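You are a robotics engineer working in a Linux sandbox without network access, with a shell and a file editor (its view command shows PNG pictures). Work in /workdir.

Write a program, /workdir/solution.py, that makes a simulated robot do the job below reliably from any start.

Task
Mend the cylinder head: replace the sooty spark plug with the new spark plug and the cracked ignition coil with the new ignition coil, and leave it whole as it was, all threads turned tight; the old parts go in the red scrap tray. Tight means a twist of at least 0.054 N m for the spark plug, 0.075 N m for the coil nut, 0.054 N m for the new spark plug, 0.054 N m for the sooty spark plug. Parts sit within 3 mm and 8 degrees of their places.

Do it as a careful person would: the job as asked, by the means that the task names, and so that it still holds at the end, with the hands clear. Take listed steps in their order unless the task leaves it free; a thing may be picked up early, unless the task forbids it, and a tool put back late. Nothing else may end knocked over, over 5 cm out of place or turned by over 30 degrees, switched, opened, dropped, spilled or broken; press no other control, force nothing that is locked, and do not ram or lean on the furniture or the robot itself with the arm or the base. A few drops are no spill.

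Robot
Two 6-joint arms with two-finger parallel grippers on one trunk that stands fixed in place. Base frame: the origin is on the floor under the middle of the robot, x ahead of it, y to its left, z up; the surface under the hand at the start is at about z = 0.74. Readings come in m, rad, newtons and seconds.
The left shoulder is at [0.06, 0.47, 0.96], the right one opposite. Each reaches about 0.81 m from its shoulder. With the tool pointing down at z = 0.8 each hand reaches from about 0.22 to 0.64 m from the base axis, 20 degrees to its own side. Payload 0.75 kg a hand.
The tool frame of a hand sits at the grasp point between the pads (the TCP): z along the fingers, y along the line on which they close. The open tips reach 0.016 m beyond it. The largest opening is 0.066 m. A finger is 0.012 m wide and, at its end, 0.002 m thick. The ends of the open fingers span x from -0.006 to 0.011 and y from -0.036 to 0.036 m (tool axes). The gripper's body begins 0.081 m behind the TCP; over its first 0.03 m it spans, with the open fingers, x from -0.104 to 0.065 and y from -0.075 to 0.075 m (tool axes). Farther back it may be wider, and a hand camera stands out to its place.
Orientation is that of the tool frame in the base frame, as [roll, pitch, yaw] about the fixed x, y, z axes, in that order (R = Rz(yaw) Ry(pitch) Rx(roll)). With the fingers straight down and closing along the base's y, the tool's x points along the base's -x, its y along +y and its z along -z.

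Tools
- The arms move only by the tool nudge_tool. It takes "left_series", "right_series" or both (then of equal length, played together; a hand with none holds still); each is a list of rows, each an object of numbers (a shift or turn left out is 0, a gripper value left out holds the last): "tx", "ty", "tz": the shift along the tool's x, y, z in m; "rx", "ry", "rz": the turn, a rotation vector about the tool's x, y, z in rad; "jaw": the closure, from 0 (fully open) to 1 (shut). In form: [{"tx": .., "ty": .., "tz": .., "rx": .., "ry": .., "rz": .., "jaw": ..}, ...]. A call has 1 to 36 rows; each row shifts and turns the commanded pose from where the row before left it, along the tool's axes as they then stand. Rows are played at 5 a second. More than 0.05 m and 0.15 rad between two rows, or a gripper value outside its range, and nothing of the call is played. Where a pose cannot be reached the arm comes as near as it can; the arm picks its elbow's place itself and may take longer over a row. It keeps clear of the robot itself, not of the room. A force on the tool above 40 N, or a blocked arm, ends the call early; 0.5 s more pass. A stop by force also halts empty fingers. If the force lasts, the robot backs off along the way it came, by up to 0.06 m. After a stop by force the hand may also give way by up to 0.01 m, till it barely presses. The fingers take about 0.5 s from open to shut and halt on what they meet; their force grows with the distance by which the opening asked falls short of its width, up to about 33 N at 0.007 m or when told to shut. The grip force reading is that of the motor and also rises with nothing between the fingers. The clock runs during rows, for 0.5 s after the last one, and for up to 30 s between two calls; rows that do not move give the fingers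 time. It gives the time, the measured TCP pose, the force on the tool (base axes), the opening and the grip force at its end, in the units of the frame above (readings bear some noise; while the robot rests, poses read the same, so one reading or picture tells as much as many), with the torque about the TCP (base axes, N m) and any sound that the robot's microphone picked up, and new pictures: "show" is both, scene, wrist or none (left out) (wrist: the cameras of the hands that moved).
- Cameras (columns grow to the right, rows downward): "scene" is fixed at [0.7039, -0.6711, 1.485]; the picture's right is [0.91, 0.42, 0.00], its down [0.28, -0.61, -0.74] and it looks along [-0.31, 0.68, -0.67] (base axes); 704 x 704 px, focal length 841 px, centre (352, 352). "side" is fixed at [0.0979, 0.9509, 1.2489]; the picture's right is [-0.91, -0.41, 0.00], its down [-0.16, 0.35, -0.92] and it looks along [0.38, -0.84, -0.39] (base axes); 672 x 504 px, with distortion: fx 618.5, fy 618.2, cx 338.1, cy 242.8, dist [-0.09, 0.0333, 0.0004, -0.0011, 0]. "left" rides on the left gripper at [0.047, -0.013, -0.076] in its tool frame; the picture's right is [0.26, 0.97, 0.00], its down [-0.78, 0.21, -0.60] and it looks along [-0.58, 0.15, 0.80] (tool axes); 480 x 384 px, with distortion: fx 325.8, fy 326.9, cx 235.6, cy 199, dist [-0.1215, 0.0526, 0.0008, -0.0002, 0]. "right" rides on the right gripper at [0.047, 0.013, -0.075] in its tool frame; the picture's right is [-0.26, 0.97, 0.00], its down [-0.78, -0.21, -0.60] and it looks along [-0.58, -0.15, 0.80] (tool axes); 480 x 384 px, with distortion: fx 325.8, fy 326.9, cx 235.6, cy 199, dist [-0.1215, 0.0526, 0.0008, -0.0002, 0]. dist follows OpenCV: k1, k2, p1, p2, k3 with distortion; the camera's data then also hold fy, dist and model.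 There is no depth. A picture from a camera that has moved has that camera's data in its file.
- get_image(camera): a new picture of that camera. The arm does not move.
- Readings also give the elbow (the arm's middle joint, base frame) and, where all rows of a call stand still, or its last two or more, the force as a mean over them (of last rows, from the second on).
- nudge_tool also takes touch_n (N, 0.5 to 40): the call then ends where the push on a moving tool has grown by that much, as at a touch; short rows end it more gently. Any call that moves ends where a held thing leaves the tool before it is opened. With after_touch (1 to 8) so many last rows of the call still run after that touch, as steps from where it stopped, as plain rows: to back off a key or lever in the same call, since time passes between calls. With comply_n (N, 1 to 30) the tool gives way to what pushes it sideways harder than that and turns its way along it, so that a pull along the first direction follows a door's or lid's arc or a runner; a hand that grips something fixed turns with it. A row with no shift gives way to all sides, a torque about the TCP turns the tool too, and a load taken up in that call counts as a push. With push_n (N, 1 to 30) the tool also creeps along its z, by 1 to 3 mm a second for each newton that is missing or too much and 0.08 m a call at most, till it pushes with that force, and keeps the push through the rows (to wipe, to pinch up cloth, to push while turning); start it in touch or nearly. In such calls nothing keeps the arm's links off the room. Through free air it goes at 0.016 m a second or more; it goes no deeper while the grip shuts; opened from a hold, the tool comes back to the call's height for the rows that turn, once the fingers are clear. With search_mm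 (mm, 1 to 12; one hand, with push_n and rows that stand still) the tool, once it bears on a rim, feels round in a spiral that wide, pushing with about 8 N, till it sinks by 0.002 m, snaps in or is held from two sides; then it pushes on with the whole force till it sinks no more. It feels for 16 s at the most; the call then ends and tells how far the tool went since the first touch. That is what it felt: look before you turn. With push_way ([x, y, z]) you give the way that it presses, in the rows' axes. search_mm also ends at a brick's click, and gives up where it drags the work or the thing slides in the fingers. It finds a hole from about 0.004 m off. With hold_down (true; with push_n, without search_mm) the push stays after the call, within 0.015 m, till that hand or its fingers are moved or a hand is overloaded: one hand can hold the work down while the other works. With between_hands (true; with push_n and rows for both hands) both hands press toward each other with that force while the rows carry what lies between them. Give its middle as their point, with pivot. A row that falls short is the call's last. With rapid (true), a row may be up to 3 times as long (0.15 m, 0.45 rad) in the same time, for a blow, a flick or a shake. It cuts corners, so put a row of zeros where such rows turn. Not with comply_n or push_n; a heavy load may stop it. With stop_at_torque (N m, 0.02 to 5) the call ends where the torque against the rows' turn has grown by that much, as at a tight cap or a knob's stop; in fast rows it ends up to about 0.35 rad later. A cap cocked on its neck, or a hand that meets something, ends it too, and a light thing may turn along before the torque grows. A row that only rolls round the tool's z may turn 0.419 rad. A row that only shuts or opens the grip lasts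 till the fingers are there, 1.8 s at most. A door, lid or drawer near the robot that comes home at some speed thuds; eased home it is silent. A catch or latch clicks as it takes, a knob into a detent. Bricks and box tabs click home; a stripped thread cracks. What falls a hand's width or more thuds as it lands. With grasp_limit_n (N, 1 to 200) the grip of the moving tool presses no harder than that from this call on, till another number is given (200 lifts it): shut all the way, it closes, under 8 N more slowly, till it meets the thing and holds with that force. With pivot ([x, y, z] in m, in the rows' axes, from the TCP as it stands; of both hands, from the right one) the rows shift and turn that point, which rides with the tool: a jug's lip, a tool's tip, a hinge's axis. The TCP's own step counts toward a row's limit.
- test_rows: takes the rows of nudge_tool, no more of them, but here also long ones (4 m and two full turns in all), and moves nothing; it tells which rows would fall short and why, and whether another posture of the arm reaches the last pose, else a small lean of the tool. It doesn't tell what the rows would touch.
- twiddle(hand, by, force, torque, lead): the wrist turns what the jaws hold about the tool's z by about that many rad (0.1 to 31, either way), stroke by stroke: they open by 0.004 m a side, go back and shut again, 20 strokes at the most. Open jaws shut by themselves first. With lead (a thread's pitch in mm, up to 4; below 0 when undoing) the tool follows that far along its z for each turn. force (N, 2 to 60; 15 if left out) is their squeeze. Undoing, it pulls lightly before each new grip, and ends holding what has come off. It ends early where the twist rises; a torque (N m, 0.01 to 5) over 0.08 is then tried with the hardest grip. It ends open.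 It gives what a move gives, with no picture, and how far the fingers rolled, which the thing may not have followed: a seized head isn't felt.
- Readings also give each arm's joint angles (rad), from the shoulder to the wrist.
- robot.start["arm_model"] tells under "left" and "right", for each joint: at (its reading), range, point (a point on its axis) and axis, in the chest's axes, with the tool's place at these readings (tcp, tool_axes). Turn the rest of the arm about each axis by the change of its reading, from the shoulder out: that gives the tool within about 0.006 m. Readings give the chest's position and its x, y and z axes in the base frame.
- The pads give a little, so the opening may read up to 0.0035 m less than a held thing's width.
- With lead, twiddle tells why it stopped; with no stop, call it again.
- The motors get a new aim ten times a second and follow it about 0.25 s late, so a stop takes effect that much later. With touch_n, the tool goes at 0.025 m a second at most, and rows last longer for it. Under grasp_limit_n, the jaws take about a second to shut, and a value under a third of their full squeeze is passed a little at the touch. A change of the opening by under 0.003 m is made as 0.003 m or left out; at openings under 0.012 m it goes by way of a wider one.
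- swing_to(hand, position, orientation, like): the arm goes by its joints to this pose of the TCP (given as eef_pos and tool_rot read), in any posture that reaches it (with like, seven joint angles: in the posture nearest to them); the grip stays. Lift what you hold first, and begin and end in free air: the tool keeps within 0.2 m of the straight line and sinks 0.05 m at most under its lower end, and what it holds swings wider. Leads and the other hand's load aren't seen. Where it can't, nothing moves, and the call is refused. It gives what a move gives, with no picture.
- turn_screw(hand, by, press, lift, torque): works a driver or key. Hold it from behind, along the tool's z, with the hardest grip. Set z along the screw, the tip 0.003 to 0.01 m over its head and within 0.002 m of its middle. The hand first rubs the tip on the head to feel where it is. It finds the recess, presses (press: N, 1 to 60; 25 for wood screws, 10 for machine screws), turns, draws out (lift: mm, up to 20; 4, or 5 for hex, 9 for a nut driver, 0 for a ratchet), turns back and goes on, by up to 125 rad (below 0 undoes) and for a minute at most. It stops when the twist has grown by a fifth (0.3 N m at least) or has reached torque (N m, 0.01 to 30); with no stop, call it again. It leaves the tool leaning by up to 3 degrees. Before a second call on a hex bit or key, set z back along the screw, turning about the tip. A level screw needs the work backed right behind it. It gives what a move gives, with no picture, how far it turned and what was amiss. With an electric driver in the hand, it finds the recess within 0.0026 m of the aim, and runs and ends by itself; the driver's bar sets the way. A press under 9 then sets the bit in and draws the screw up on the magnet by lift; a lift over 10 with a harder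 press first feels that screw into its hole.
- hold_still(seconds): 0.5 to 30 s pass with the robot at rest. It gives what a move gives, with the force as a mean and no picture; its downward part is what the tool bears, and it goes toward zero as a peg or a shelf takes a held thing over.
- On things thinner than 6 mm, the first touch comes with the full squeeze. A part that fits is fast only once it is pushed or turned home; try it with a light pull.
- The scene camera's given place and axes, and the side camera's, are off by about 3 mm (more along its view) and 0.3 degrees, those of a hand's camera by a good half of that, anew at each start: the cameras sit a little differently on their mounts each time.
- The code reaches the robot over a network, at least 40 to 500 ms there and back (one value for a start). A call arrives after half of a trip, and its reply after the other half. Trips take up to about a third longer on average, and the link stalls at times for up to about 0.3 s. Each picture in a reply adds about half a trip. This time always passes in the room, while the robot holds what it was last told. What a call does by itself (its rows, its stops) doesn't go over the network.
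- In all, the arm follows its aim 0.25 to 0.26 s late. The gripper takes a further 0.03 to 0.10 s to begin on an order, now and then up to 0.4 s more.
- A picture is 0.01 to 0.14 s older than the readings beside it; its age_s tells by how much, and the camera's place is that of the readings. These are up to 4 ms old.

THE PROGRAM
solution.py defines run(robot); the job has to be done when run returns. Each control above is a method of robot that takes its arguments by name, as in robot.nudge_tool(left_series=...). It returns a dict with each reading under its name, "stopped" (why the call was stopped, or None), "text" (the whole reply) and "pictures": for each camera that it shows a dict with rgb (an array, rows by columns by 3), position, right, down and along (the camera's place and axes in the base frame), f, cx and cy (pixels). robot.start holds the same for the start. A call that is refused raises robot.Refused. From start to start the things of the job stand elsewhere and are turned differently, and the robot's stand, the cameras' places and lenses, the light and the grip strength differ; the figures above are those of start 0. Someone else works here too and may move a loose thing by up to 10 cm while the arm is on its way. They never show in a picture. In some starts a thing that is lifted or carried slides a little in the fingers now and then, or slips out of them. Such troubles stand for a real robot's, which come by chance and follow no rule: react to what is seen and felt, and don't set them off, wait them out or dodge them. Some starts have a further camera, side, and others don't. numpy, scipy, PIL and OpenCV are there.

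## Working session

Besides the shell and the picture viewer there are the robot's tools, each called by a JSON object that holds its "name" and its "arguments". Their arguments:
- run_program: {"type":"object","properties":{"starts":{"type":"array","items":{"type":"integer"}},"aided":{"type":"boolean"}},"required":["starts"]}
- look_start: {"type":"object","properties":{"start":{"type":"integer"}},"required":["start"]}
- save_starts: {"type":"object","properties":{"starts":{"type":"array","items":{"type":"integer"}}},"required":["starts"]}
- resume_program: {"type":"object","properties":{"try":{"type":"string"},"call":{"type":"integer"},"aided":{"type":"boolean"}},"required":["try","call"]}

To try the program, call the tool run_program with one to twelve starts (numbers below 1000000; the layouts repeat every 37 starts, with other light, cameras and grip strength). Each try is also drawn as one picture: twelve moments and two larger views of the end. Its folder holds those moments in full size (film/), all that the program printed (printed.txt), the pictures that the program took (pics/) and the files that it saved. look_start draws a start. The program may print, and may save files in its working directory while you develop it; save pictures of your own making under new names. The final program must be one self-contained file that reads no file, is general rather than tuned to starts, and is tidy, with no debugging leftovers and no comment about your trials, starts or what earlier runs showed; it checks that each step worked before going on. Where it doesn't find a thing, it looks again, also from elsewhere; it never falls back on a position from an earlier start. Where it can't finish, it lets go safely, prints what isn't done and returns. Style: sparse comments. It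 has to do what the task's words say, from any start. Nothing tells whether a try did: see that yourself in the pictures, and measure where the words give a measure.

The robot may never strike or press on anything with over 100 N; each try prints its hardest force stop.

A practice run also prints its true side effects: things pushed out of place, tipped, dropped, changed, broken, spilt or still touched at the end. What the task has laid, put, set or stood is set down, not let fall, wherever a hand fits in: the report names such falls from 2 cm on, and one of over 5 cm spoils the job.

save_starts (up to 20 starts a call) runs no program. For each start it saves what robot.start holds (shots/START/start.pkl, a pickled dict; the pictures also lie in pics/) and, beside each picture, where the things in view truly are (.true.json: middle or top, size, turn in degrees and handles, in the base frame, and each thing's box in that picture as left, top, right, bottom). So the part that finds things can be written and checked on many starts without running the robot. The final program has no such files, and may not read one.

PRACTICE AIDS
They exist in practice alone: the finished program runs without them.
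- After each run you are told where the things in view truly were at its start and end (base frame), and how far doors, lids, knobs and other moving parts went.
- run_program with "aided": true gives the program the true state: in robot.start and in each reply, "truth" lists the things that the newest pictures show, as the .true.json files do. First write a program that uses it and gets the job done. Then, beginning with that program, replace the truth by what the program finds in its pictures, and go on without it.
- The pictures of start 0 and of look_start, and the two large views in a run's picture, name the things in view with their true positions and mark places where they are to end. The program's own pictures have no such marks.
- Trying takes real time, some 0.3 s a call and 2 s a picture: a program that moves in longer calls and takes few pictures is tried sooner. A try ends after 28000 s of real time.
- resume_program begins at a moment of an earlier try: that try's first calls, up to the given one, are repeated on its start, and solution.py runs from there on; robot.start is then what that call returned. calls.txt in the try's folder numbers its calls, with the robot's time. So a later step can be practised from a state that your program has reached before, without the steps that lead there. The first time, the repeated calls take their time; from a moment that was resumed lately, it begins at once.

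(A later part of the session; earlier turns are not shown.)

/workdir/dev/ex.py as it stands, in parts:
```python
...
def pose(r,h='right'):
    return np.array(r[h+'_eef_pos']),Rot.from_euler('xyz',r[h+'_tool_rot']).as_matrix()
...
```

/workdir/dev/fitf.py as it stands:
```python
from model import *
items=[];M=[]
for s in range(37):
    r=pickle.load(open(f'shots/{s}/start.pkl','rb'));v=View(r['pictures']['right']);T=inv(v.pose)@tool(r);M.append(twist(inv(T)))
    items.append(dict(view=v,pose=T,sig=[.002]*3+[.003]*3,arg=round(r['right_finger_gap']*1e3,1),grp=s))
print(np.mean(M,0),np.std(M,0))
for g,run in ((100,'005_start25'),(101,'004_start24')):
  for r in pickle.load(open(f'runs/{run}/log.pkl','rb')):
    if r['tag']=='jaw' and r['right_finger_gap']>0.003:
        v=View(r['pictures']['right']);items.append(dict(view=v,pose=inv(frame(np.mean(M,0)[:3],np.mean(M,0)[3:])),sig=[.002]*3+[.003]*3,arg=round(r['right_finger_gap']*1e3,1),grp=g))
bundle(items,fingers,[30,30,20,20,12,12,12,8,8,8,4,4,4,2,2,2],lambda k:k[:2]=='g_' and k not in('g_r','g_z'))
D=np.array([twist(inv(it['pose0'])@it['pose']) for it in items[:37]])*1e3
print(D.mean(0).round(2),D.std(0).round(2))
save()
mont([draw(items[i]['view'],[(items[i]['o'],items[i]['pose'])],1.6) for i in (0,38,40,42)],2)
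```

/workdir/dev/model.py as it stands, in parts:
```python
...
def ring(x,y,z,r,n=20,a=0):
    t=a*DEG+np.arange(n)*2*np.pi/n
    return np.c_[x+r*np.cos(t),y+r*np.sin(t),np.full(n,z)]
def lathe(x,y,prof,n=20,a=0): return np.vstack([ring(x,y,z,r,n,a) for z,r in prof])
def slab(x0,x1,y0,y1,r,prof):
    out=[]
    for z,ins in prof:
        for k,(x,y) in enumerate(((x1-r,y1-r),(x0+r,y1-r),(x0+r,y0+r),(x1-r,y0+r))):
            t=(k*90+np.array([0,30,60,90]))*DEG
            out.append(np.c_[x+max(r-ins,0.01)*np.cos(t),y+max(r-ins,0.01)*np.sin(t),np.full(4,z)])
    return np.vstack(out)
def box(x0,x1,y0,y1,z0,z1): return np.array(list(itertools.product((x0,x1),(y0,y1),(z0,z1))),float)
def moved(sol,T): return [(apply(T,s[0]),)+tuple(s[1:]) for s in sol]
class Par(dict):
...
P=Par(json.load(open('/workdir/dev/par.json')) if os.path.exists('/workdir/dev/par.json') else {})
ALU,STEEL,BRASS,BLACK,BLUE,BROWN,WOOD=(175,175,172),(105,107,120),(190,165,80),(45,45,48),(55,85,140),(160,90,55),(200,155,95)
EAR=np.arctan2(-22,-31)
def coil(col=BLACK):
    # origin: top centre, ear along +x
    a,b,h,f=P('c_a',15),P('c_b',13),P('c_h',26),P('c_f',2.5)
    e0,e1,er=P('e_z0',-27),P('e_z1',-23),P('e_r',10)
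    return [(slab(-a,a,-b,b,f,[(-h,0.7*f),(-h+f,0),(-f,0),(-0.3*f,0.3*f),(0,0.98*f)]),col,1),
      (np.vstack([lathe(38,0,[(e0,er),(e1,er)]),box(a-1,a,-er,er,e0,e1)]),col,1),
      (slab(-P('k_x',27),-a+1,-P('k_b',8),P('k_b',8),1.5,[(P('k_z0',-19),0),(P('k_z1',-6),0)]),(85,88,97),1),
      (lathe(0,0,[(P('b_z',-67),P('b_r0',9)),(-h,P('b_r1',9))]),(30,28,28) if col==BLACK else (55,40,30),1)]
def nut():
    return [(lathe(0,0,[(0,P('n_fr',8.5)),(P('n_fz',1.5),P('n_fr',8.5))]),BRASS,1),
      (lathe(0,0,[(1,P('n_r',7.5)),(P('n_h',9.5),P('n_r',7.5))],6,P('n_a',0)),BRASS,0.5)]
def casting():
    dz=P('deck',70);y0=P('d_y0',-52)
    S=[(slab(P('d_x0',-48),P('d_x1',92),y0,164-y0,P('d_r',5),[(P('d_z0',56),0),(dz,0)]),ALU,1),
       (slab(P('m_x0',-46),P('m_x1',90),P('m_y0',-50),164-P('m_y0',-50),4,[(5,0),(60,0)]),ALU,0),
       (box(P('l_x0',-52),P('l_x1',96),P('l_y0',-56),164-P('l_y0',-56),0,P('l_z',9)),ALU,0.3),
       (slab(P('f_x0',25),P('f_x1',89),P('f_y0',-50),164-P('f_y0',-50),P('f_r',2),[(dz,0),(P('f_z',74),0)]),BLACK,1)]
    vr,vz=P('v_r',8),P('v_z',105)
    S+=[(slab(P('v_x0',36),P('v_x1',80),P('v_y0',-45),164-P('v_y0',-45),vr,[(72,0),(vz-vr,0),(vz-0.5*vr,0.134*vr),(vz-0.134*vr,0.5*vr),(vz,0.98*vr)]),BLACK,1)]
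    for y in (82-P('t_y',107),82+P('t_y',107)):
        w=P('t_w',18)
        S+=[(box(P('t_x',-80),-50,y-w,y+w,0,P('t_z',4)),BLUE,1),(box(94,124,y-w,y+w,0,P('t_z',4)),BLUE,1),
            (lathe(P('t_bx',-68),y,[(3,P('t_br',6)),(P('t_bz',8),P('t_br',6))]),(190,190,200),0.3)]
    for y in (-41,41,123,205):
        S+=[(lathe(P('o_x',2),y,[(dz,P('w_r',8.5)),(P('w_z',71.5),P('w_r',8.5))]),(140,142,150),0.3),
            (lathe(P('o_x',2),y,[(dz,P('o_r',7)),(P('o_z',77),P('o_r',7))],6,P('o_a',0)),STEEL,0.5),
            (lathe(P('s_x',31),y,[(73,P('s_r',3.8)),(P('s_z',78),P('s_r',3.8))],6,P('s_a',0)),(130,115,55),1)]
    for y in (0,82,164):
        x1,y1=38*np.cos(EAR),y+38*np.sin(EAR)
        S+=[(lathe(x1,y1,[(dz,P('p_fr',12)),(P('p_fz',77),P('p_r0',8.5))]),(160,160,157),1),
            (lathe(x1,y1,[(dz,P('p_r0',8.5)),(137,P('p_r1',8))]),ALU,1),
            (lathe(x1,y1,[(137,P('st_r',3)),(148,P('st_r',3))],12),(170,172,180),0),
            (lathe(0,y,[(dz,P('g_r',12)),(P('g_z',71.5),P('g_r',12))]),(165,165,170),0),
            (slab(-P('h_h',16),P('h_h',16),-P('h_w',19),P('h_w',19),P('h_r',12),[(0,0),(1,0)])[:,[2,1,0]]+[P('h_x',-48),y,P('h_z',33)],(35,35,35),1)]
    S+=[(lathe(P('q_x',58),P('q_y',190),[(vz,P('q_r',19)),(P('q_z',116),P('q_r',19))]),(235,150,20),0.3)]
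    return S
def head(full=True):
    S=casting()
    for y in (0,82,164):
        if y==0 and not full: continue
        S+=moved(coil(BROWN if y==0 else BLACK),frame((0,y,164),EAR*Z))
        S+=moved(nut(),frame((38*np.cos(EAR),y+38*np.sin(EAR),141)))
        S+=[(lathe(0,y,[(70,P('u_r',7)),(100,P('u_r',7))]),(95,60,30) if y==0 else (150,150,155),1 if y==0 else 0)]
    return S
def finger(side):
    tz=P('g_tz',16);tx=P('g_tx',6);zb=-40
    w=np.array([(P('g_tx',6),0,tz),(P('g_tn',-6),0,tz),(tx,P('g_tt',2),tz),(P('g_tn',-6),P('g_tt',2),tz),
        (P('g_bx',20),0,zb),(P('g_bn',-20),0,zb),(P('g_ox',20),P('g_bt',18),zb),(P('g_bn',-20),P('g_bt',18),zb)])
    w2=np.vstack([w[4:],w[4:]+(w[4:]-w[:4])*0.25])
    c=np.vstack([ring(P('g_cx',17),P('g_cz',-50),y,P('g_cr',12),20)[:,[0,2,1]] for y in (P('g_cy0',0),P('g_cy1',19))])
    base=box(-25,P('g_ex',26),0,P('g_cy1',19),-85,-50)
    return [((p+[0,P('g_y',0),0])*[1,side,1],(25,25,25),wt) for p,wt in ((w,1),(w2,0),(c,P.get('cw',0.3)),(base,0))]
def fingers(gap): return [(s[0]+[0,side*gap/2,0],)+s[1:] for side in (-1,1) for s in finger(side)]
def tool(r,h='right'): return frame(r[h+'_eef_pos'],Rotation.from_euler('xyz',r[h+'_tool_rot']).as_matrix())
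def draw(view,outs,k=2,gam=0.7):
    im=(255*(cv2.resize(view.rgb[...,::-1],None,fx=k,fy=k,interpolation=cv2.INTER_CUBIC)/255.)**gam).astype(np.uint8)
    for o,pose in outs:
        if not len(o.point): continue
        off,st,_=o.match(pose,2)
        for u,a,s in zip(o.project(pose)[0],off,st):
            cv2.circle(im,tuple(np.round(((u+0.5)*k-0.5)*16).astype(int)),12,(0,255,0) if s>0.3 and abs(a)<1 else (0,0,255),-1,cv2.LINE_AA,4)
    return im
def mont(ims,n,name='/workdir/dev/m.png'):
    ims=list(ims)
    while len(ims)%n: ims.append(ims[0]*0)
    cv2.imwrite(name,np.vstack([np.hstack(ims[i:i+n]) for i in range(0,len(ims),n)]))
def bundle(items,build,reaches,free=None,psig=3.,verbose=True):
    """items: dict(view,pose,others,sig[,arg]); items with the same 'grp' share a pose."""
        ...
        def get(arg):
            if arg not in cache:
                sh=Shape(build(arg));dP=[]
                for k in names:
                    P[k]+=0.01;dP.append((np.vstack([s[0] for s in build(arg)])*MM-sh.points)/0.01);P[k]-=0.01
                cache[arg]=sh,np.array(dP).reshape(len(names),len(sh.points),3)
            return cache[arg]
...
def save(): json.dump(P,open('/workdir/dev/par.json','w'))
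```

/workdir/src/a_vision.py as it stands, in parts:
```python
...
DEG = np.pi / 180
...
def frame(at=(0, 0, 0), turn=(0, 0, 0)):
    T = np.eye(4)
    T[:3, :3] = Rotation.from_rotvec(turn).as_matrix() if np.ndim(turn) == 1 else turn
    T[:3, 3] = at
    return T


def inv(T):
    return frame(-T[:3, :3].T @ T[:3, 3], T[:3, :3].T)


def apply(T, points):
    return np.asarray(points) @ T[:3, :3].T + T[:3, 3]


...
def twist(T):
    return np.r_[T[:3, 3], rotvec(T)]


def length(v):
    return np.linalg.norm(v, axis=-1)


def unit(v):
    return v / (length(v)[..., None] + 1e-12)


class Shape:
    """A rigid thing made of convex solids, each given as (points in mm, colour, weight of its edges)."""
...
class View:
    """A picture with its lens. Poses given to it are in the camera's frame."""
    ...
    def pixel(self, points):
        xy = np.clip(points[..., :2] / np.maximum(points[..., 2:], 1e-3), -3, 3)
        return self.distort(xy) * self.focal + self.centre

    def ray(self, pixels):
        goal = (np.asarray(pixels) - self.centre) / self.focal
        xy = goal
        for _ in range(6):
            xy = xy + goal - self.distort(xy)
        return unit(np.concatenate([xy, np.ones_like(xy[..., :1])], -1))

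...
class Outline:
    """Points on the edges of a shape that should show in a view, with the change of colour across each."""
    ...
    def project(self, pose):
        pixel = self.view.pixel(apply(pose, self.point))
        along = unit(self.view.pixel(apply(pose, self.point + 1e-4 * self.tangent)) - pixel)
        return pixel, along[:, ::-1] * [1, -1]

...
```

View /workdir/dev/m.png

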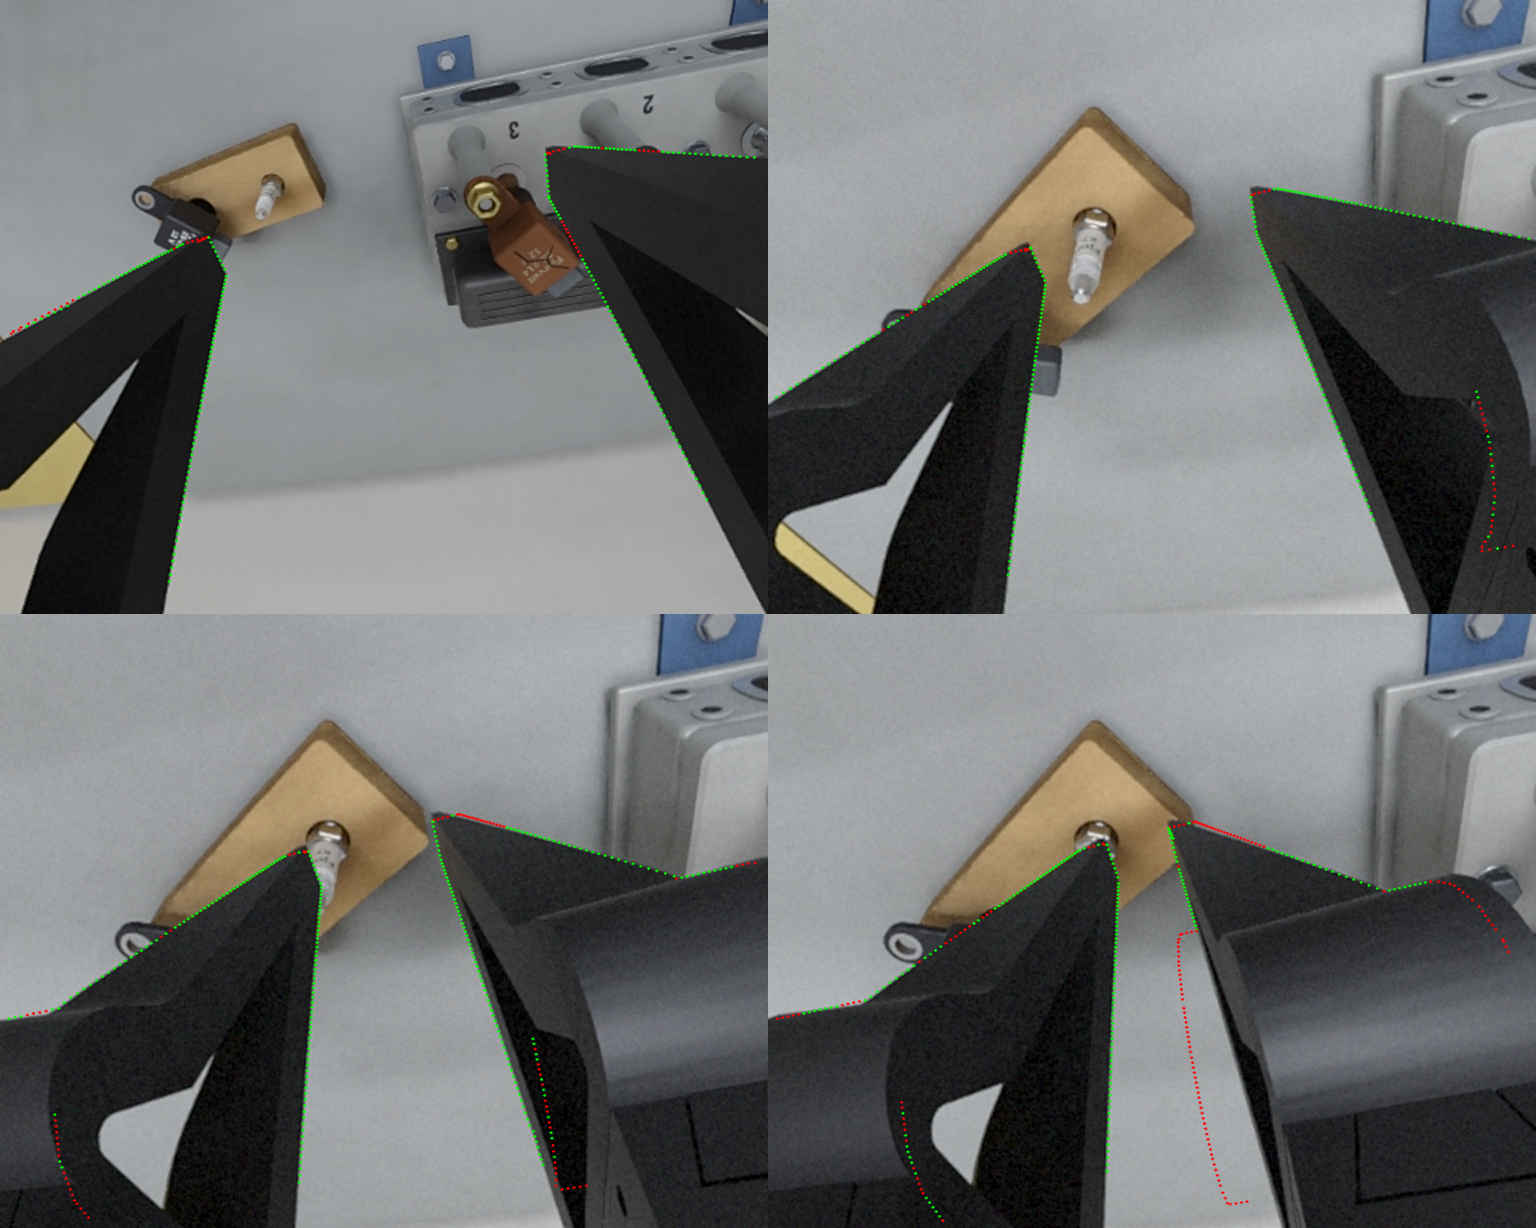

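```bash
cd /workdir; rm dev/par.json; python3 - <<'E'
s=open('dev/model.py').read()
a=s.index('def finger(side)');b=s.index('def fingers(')
s=s[:a]+'''def finger(side):
    tz=P('g_tz',16);tx=P('g_tx',6.5);tn=P('g_tn',-3);zb=-40;ty=P('g_ty',0);by=P('g_by',4);tt=P('g_tt',2)
    w=np.array([(tx,ty,tz),(tn,ty,tz),(P('g_tox',6.5),tt,tz),(tn,tt,tz),
        (P('g_bx',23),by,zb),(P('g_bn',-21),by,zb),(P('g_ox',20),P('g_bt',22),zb),(P('g_bn',-21),P('g_bt',22),zb)])
    w2=np.vstack([w[4:],w[4:]+(w[4:]-w[:4])*0.25])
    c=np.vstack([ring(P('g_cx',18),P('g_cz',-54),y,P('g_cr',10),20)[:,[0,2,1]] for y in (P('g_cy0',6),P('g_cy1',24))])
    base=box(-25,22,P('g_cy0',6),P('g_cy1',24),-85,-54)
    return [(p*[1,side,1],(25,25,25),wt) for p,wt in ((w,1),(w2,0),(c,0.3),(base,0))]
'''+s[b:]
open('dev/model.py','w').write(s)
s=open('dev/fitf.py').read()
s=s.replace("[30,30,20,20,12,12,12,8,8,8,4,4,4,2,2,2]","[12,12,12,8,8,8,4,4,4,2,2,2,1.5,1.5,1.5,1.5,1,1,1]").replace("sig=[.002]*3+[.003]*3","sig=[.001]*3+[.002]*3").replace("(0,38,40,42)],2)","(38,42)],2)")
s=s.replace("items.append(dict(view=v,pose=T,","items.append(dict(view=v,pose=inv(frame((0.0471,0.0125,-0.0758),(-0.4484,-0.5827,1.7591))),")
s+="print(np.corrcoef(np.c_[D[:,:2],np.array(M)[:,:2]].T).round(2))\n"
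open('dev/fitf.py','w').write(s)
E
python3 dev/fitf.py; cp dev/m.png dev/m2.png
cat > dev/fith.py <<'E'
from model import *
S=pickle.load(open('dev/sfm.pkl','rb'));L=pickle.load(open('runs/005_start25/log.pkl','rb'))
FG=Shape(fingers(66))
items=[]
for i,R,T in zip(S['idx'],S['R'],S['T']):
    v=View(L[i]['pictures']['right']);cam=frame(T,Rotation.from_matrix(R.T).as_matrix())
    W=frame((0.381,-0.135,0.743),(0,0,-0.012))
    items.append(dict(view=v,pose=inv(cam)@W,sig=[.02]*3+[.1]*3,others=[(FG,inv(v.pose)@tool(L[i]))],i=i))
B=lambda a:head()
if os.path.exists('dev/hp.pkl'):
    for it,p in zip(items,pickle.load(open('dev/hp.pkl','rb'))): it['pose']=p
    st=bundle(items,B,[4,4,3,3,2,2,2,1.5,1.5,1.5])
else:
    bundle(items,B,[10,10,8,8],lambda k:False)
    st=bundle(items,B,[10,10,8,8,6,6,4,4,4,3,3,2,2,2])
pickle.dump([it['pose'] for it in items],open('dev/hp.pkl','wb'));save()
mont([draw(it['view'],[(it['o'],it['pose'])],1.8) for it in items if it['i'] in (2,7,14,20)],2)
E
time python3 dev/fith.py
```

```text
[ 0.047099    0.01248134 -0.07581823 -0.44839877 -0.58268143  1.75911461] [0.00078092 0.00062898 0.0001679  0.00109556 0.00086508 0.00113496]
g_tz=16.1 g_tx=8.5 g_tn=-1.9 g_ty=-0.0 g_by=5.6 g_tt=2.4 g_tox=7.9 g_bx=24.2 g_bn=-22.1 g_ox=19.1 g_bt=26.6 g_cy0=7.4 g_cy1=25.2 g_cx=16.1 g_cz=-52.9 g_cr=12.6
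q 0.89 0.83 0.92 0.96 0.86 0.86 0.91 0.95 0.92 0.94 0.91 0.89 0.85 0.78 0.95 0.87 0.99 0.83 0.91 0.97 0.81 0.91 0.99 0.93 0.93 0.88 0.94 0.80 0.89 0.95 0.91 0.91 0.90 0.93 0.96 0.81 0.91 0.88 0.95 0.91 0.90 0.84 0.83 0.65 0.95 0.98 0.92 0.86 0.85 0.82 0.80 0.66 0.94
[ 0.11 -0.25 -0.13 -0.91  0.11 -2.72] [1.57 0.93 1.73 1.51 1.58 2.17]
[[ 1.    0.26 -0.01 -0.15]
 [ 0.26  1.   -0.32 -0.51]
 [-0.01 -0.32  1.    0.06]
 [-0.15 -0.51  0.06  1.  ]]

q 0.46 0.47 0.38 0.44 0.46 0.37 0.33 0.34 0.38 0.34 0.44 0.41 0.36 0.33 0.37 0.41 0.35 0.22 0.38 0.40 0.42 0.39 0.45 0.30 0.47 0.34 0.33
g_tz=16.1? g_tx=8.5? g_tn=-1.9? g_ty=-0.0? g_by=5.6? g_tt=2.4? g_tox=7.9? g_bx=24.2? g_bn=-22.1? g_ox=19.1? g_bt=26.6? g_cy0=7.4? g_cy1=25.2? g_cx=16.1? g_cz=-52.9? g_cr=12.6? deck=66.8 d_y0=-54.8 d_x0=-48.7 d_x1=93.0 d_r=7.6 d_z0=45.3 m_x0=-46.0? m_x1=90.0? m_y0=-50.0? l_x0=-51.8 l_x1=95.8 l_y0=-59.6 l_z=9.5 f_x0=28.5 f_x1=94.9 f_y0=-52.1 f_r=2.7 f_z=71.5 v_r=0.8 v_z=106.2 v_x0=38.0 v_x1=78.4 v_y0=-43.5 t_y=105.1 t_w=18.4 t_x=-80.4 t_z=0.8 t_bx=-68.0 t_br=5.2 t_bz=8.1 o_x=4.5 w_r=6.8 w_z=72.7 o_r=7.4 o_z=73.4 o_a=1.5? s_x=33.9 s_r=4.0 s_z=76.3 s_a=0.9? p_fr=12.0 p_fz=73.4? p_r0=7.8 p_r1=8.0 st_r=3.0? g_r=12.0? g_z=71.5? h_h=13.5 h_w=19.2 h_r=9.9 h_x=-49.2 h_z=32.0 q_x=64.8 q_y=185.7 q_r=19.5 q_z=114.9 c_a=18.4 c_b=15.2 c_h=30.2 c_f=4.6 e_z0=-28.5 e_z1=-24.7 e_r=10.0 k_x=30.9 k_b=9.7 k_z0=-18.9 k_z1=-8.7 b_z=-67.2 b_r0=11.2 b_r1=10.0 n_fr=8.4 n_fz=0.1 n_r=7.3 n_h=8.6 n_a=-0.5? u_r=7.7
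q 0.78 0.77 0.70 0.75 0.74 0.65 0.71 0.71 0.71 0.72 0.76 0.72 0.75 0.68 0.71 0.70 0.68 0.66 0.66 0.64 0.64 0.65 0.79 0.66 0.74 0.66 0.74
real	0m45.323s
user	1m11.565s
sys	0m1.178s
```

View /workdir/dev/m.png

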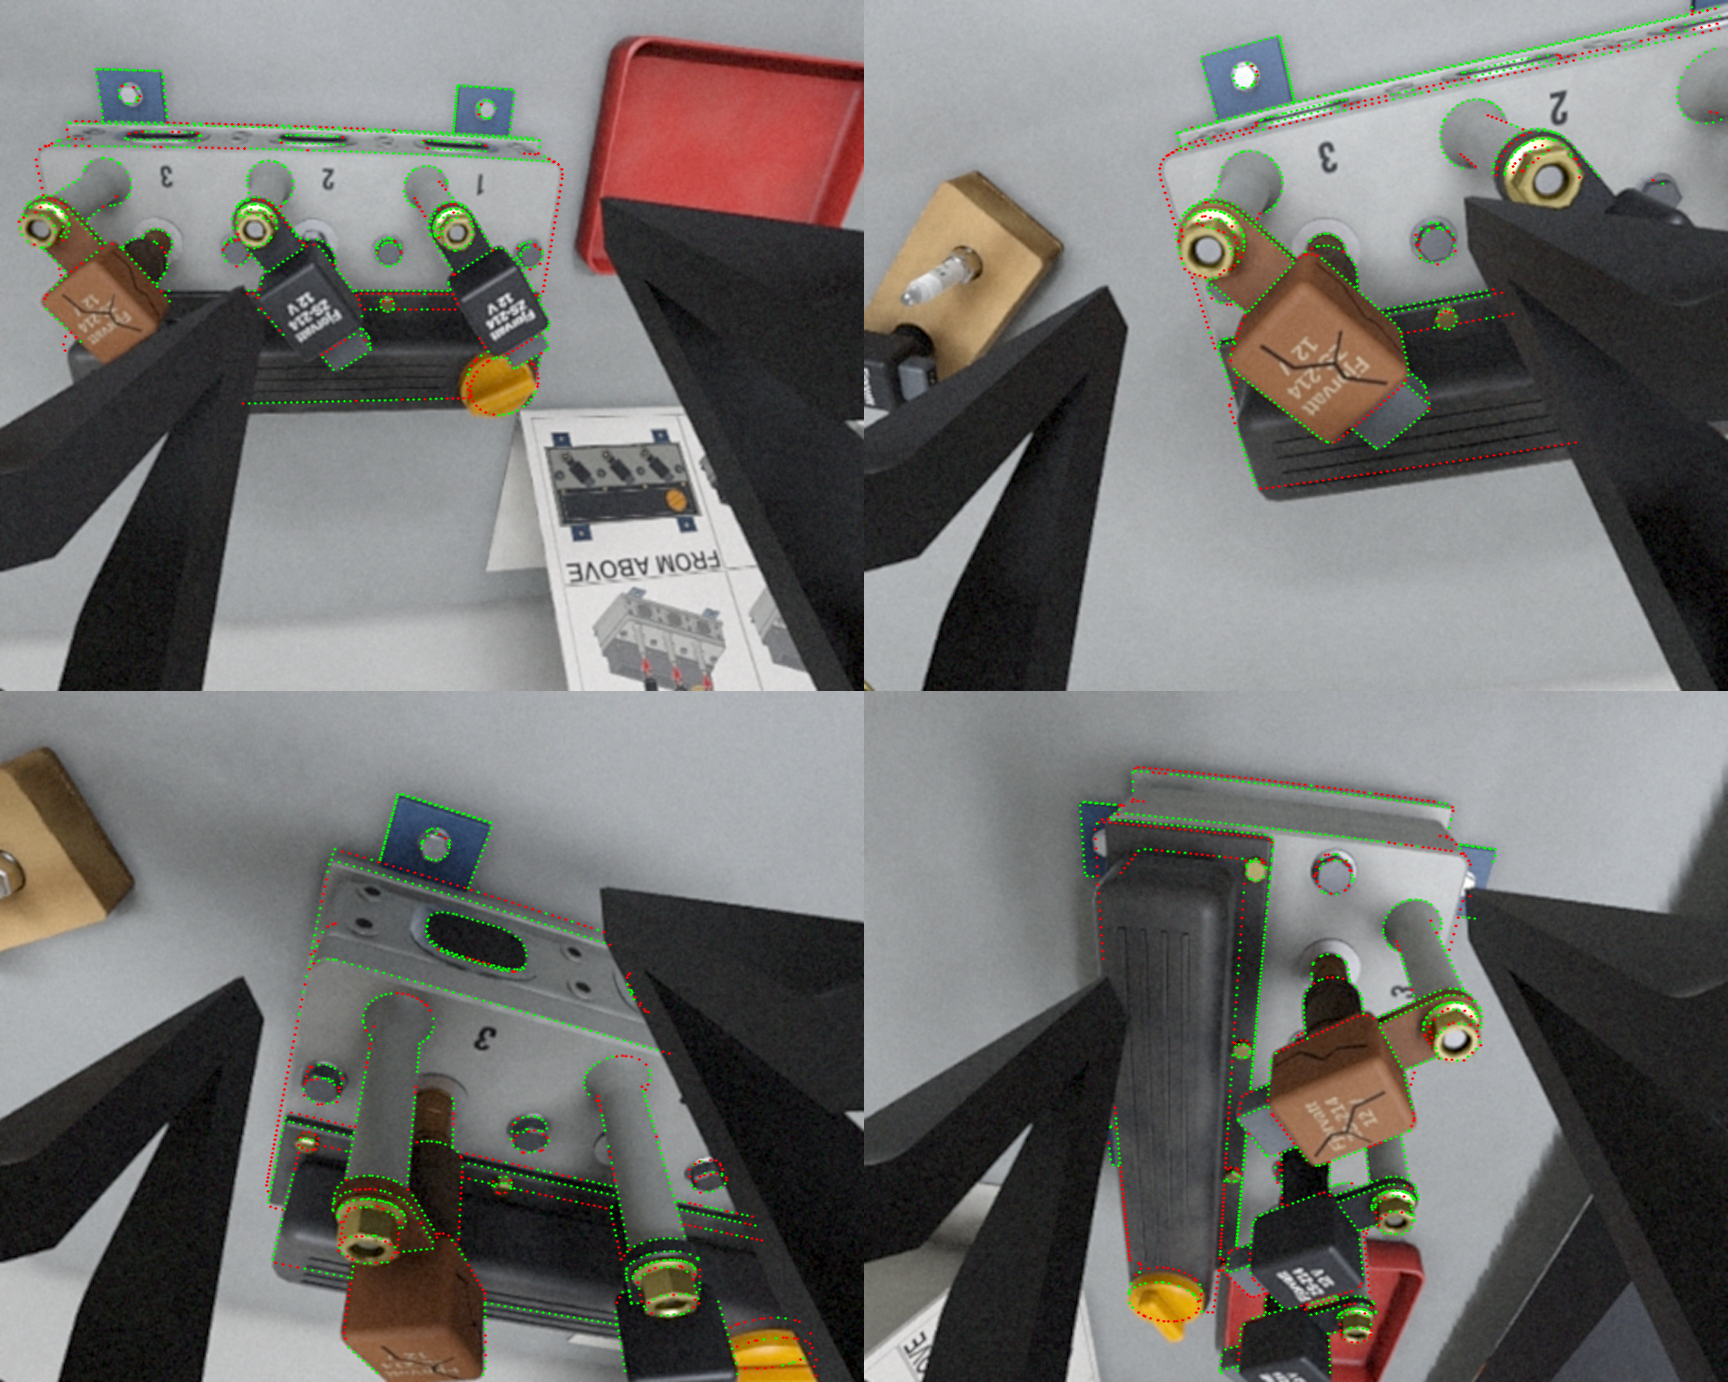

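```bash
cd /workdir; cat >> dev/model.py <<'E'
def plug(new=True):
    # origin: foot
    st,ins=((150,148,145),(225,225,225)) if new else ((95,60,30),(90,80,65))
    return [(lathe(0,0,[(P('j_z0',2),P('j_r0',5)),(12,P('j_r0',5))],16),st,0.5),
      (lathe(0,0,[(P('j_z1',12),P('j_r1',7)),(22,P('j_r1',7))],16),st,0.5),
      (lathe(0,0,[(P('j_z2',22),P('j_r2',8)),(P('j_z3',31),P('j_r2',8))],6,P('j_a',0)),st,0.5),
      (lathe(0,0,[(30,P('j_r4',5.3)),(P('j_z4',47),P('j_r4',5.3)),(P('j_z5',63),P('j_r5',4.8))],16),ins,1),
      (lathe(0,0,[(60,P('j_r6',3)),(P('j_z6',71),P('j_r6',3)),(72,2)],12),(190,190,195),0.5)]
def block():
    a,b,h,r=P('B_a',30),P('B_b',65),P('B_h',28),P('B_r',4)
    return [(slab(-a,a,-b,b,r,[(0,0),(h-P('B_f',1),0),(h,P('B_f',1))]),WOOD,1),
       (lathe(0,P('B_p',36),[(20,P('B_pr',9)),(h+0.1,P('B_pr',9))]),(70,45,20),0.5),
       (lathe(0,P('B_c',-28),[(20,P('B_cr',12)),(h+0.1,P('B_cr',12))]),(70,45,20),0.3)]
def eye(): return [(lathe(38,0,[(P('e_z1',0)-1,P('y_r',6.5)),(P('e_z1',0)+0.2,P('y_r',6.5))]),(170,170,175),1)]
def spares(): return block()+moved(plug(),frame((0,P('B_p',36),P('B_pz',5))))+moved(coil()+eye(),frame((0,P('B_c',-28),P('B_cz',72)),EAR*Z))
def shift_search(o,pose,reach,step=2):
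    pix,nor=o.project(pose);v=o.view
    g=np.stack([cv2.Sobel(cv2.GaussianBlur(v.smooth,(0,0),1.0),cv2.CV_32F,*d)/4 for d in((1,0),(0,1))],-1)/(v.smooth.mean(2)+40)[...,None,None]
    g=np.pad(g.reshape(*g.shape[:2],6),((reach,reach),(reach,reach),(0,0)))
    want=(unit(o.change)[:,:,None]*nor[:,None]).reshape(-1,6).astype(np.float32)
    sc=0
    for (x,y),w,k in zip(pix.round().astype(int),want,o.weight):
        sc=sc+k*np.tanh(g[y:y+2*reach+1:step,x:x+2*reach+1:step]@w/0.15)
    y,x=np.unravel_index(sc.argmax(),sc.shape);c=pix.mean(0)
    a,b=v.ray(np.array([c,c+np.array([x,y])*step-reach]))
    return frame(turn=np.cross(a,b))@pose,sc.max()/o.weight.sum()
E
cat > dev/fith.py <<'E'
from model import *
FG=Shape(fingers(66))
B=lambda a:head()
if not os.path.exists('dev/hitems.pkl'):
    P.update(v_r=8,v_x1=88,v_z=106,d_z0=56,c_f=3,d_y0=-53,n_fz=1.5,t_z=3);sh=Shape(head())
    S=pickle.load(open('dev/sfm.pkl','rb'));items=[]
    for i,p in zip(S['idx'],pickle.load(open('dev/hp.pkl','rb'))): items.append(dict(src=('runs/005_start25/log.pkl',i,'right'),pose=p,sig=[.02]*3+[.1]*3))
    for s in range(37):
        r=pickle.load(open(f'shots/{s}/start.pkl','rb'))
        for c in r['pictures']:
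            T=[t for t in json.load(open(f'shots/{s}/pics/000_{c}.true.json'))['things'] if t['name']=='cylinder head']
            if not T: continue
            v=View(r['pictures'][c]);W=frame(np.array(T[0]['centre'])-[.022,.082,.074]);pose=inv(v.pose)@W
            hand=c in('left','right');ot=[(FG,inv(v.pose)@tool(r,c))] if hand else []
            if length(pose[:3,3])/v.focal[0]>0.00125 or (hand and s%3): continue
            o=Outline(v,sh,pose,ot)
            if len(o.point)<300: continue
            p2,q=shift_search(o,pose,40 if hand else 10)
            if q>0.3: items.append(dict(src=(f'shots/{s}/start.pkl',None,c),pose=p2,pose0=pose,sig=[.02]*3+[.1]*3 if hand else [.005]*3+[.005]*3))
else: items=pickle.load(open('dev/hitems.pkl','rb'))
cache={}
for it in items:
    f,i,c=it['src']
    if f not in cache: cache[f]=pickle.load(open(f,'rb'))
    r=cache[f] if i is None else cache[f][i];v=it['view']=View(r['pictures'][c])
    it['others']=[(FG,inv(v.pose)@tool(r,c))] if c in('left','right') else []
print(len(items))
fr=lambda k:k[:2] not in('g_','m_','j_','B_')
if not os.path.exists('dev/hitems.pkl'): bundle(items,B,[6,4,4],lambda k:False,verbose=False)
st=bundle(items,B,[4,4,3,3,2,2,2,1.5,1.5,1.5],fr)
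D=np.array([twist(inv(it['pose0'])@it['pose']) for it in items if it['src'][2] in('scene','side')])*1e3
print(len(D),D.mean(0).round(1),D.std(0).round(1))
pickle.dump([{k:it[k] for k in('src','pose','pose0','sig')} for it in items],open('dev/hitems.pkl','wb'));save()
print(' '.join(f'{s}:{np.mean([(abs(a)<0.7)&(b>0.3) for a,b in v]):.2f}' for s,v in sorted(st.items())))
mont([draw(it['view'],[(it['o'],it['pose'])],1.8) for it in items if it['src'][1] in (18,23)],2)
E
sed -i "s/return \[(lathe(0,0,\[(0,P('n_fr',8.5)),/return [(lathe(0,0,[(5,P('n_br',4)),(P('n_h',9.5)+0.05,P('n_br',4))]),(70,58,25),1),(lathe(0,0,[(0,P('n_fr',8.5)),/; s/y+38\*np.sin(EAR),141)/y+38*np.sin(EAR),164+P('e_z1',0))/; s/(137,P('st_r',3)),(148,/(137,P('st_r',3)),(147,/; s/(137,P('p_r1',8))/(164+P('e_z0',0),P('p_r1',8))/" dev/model.py
python3 - <<'E'
import json;P=json.load(open('dev/par.json'));P['n_h']=10.2;json.dump(P,open('dev/par.json','w'))
E
time python3 dev/fith.py
```

```text
43
deck=67.7 d_y0=-52.6 d_x0=-48.9 d_x1=95.0 d_r=8.0 d_z0=46.7 l_x0=-51.5 l_x1=96.7 l_y0=-59.7 l_z=9.2 f_x0=28.6 f_x1=91.0 f_y0=-52.2 f_r=3.0 f_z=72.1 v_r=8.3 v_z=112.9 v_x0=38.4 v_x1=85.5 v_y0=-43.6 t_y=105.1 t_w=18.1 t_x=-80.3 t_z=2.8 t_bx=-67.9 t_br=5.4 t_bz=8.0 o_x=4.4 w_r=6.7 w_z=73.1 o_r=7.7 o_z=73.6 o_a=11.3? s_x=33.7 s_r=4.1 s_z=77.2 s_a=1.4? p_fr=12.0 p_fz=73.9? p_r0=7.8 p_r1=8.0 st_r=3.0? h_h=14.1 h_w=19.2 h_r=10.8 h_x=-49.2 h_z=32.8 q_x=63.4 q_y=180.6 q_r=20.0 q_z=119.8 c_a=18.2 c_b=15.2 c_h=28.9 c_f=3.8 e_z0=-27.6 e_z1=-23.7 e_r=10.0 k_x=31.0 k_b=9.6 k_z0=-18.3 k_z1=-8.0 b_z=-66.6 b_r0=11.1 b_r1=10.1 n_fr=8.2 n_fz=1.5 n_r=7.3 n_h=10.0 n_a=-5.2? u_r=7.5 n_br=4.4
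q 0.79 0.80 0.76 0.79 0.77 0.67 0.76 0.78 0.74 0.74 0.76 0.74 0.77 0.72 0.70 0.68 0.67 0.64 0.70 0.71 0.75 0.76 0.79 0.71 0.74 0.70 0.74 0.71 0.67 0.77 0.74 0.79 0.74 0.80 0.76 0.72 0.80 0.82 0.78 0.80 0.81 0.73 0.79
15 [-0.8  2.1  1.1  2.2 -2.1 -0.1] [3.8 4.  3.  3.2 3.2 3. ]
0:0.53 2:0.62 3:0.84 4:0.62 5:0.86 6:0.86 7:0.57 8:0.86 9:0.81 10:0.63 11:0.69 12:0.51 13:0.39 14:0.76 15:0.50 16:0.48 17:0.76 18:0.52 19:0.46 20:0.53 21:0.54 22:0.50 23:0.85 24:0.63 27:0.68 28:0.80 29:0.59 32:0.64 33:0.80 34:0.58 37:0.64 38:0.76 39:0.56 40:0.76 41:0.67 42:0.77 43:0.73 44:0.66 45:0.40 46:0.90 47:0.60 48:0.68 49:0.71 50:0.83 51:0.71 52:0.63 53:0.43 55:0.72 56:0.67 57:0.72 58:0.85 59:0.72 60:0.70 61:0.39
real	0m45.133s
user	1m13.138s
sys	0m1.847s
```

View /workdir/dev/m.png

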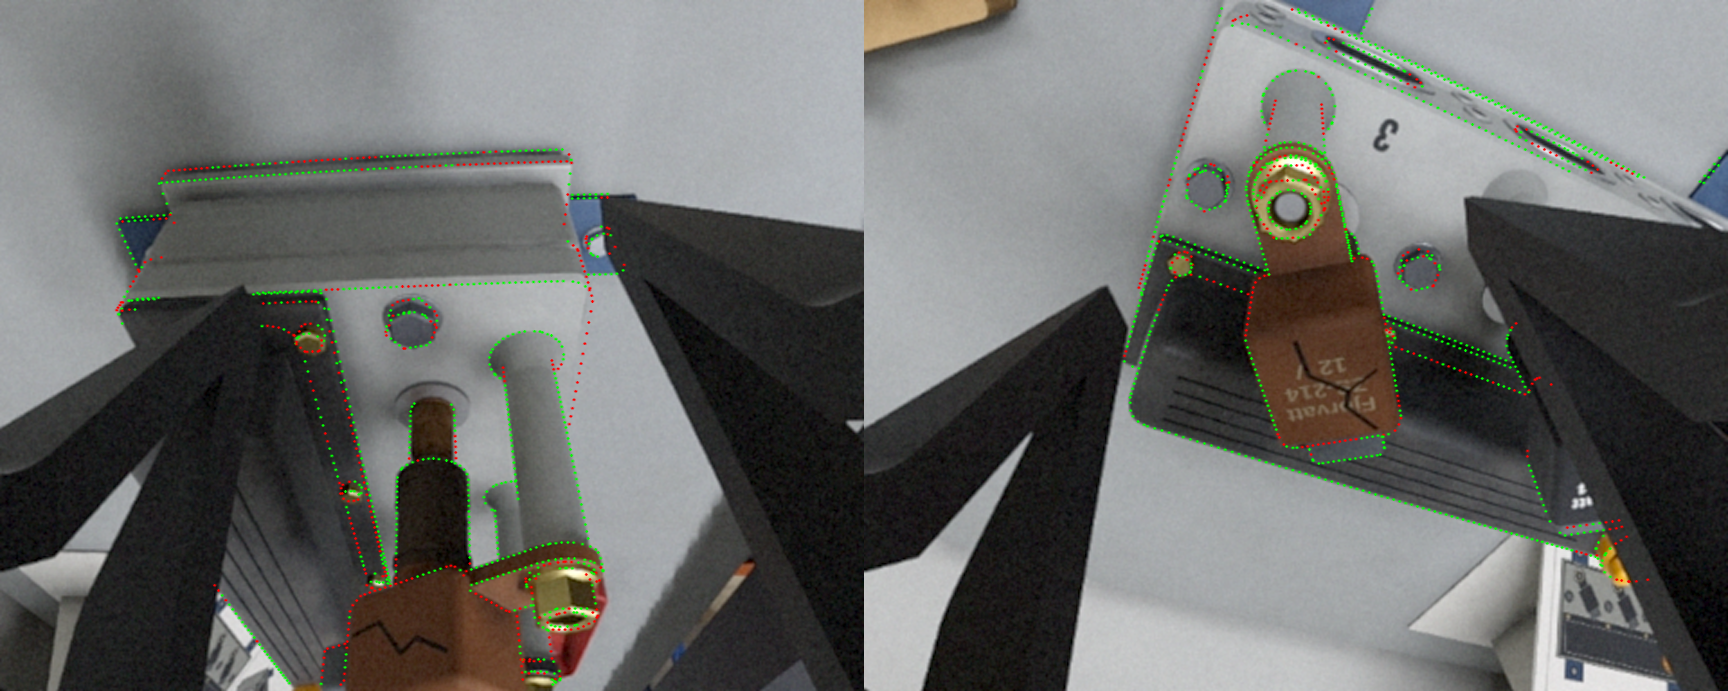

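```bash
cd /workdir; cat > dev/fitb.py <<'E'
from model import *
FG=Shape(fingers(66));B=lambda a:spares();sh=Shape(spares())
items=[]
for run,c,yaw in (('005_start25',(0.382,-0.346),-57),('004_start24',(0.437,-0.274),-62),('003_start0',(0.423,-0.286),-82)):
    W=frame((*c,0.74),(yaw+90)*DEG*Z)
    for i,r in enumerate(pickle.load(open(f'runs/{run}/log.pkl','rb'))):
        if 'right' not in r['pictures'] or r.get('tag') in('jaw','fr'): continue
        v=View(r['pictures']['right']);pose=inv(v.pose)@W;ot=[(FG,inv(v.pose)@tool(r))]
        if length(pose[:3,3])>0.26: continue
        o=Outline(v,sh,pose,ot)
        if len(o.point)<200: continue
        p2,q=shift_search(o,pose,40)
        if q>0.25: items.append(dict(view=v,others=ot,pose=p2,sig=[.02]*3+[.1]*3,n=len(o.point)))
print(len(items))
fr=lambda k:k[:2] in('j_','B_','y_') and k not in ('B_h','B_pz')
bundle(items,B,[8,6,4],lambda k:False,verbose=False)
st=bundle(items,B,[6,4,4,3,3,2,2,2,1.5,1.5,1.5],fr);save()
print(' '.join(f'{s}:{np.mean([(abs(a)<0.7)&(b>0.3) for a,b in v]):.2f}' for s,v in sorted(st.items())))
items.sort(key=lambda it:-it['n'])
def cr(it):
    im=draw(it['view'],[(it['o'],it['pose'])],3);u=(it['view'].pixel(apply(it['pose'],[(0,0,.04)]))[0]*3).astype(int)
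    im=np.pad(im,((400,400),(400,400),(0,0)));return im[u[1]+120:u[1]+680,u[0]+100:u[0]+700]
mont([cr(it) for it in items[:12:2]],3)
E
time python3 dev/fitb.py
```

```text
16
B_a=30.2 B_b=65.5 B_r=4.3 B_f=0.8 B_p=36.4 B_pr=9.0 B_c=-28.0 B_cr=12.6 j_z0=2.0? j_r0=5.0? j_z1=12.0? j_r1=7.0? j_z2=21.9 j_r2=8.2 j_z3=31.3 j_a=-1.1? j_r4=5.0 j_z4=47.0? j_z5=62.1 j_r5=5.4 j_r6=2.8 j_z6=71.6 y_r=7.2 B_cz=72.3
q 0.81 0.81 0.82 0.86 0.81 0.79 0.81 0.81 0.82 0.84 0.83 0.80 0.67 0.82 0.77 0.81
0:0.94 1:0.87 2:0.96 5:0.29 6:0.48 7:0.41 8:0.60 9:0.76 10:0.80 11:0.05 12:0.76
real	0m9.599s
user	0m8.557s
sys	0m1.342s
```

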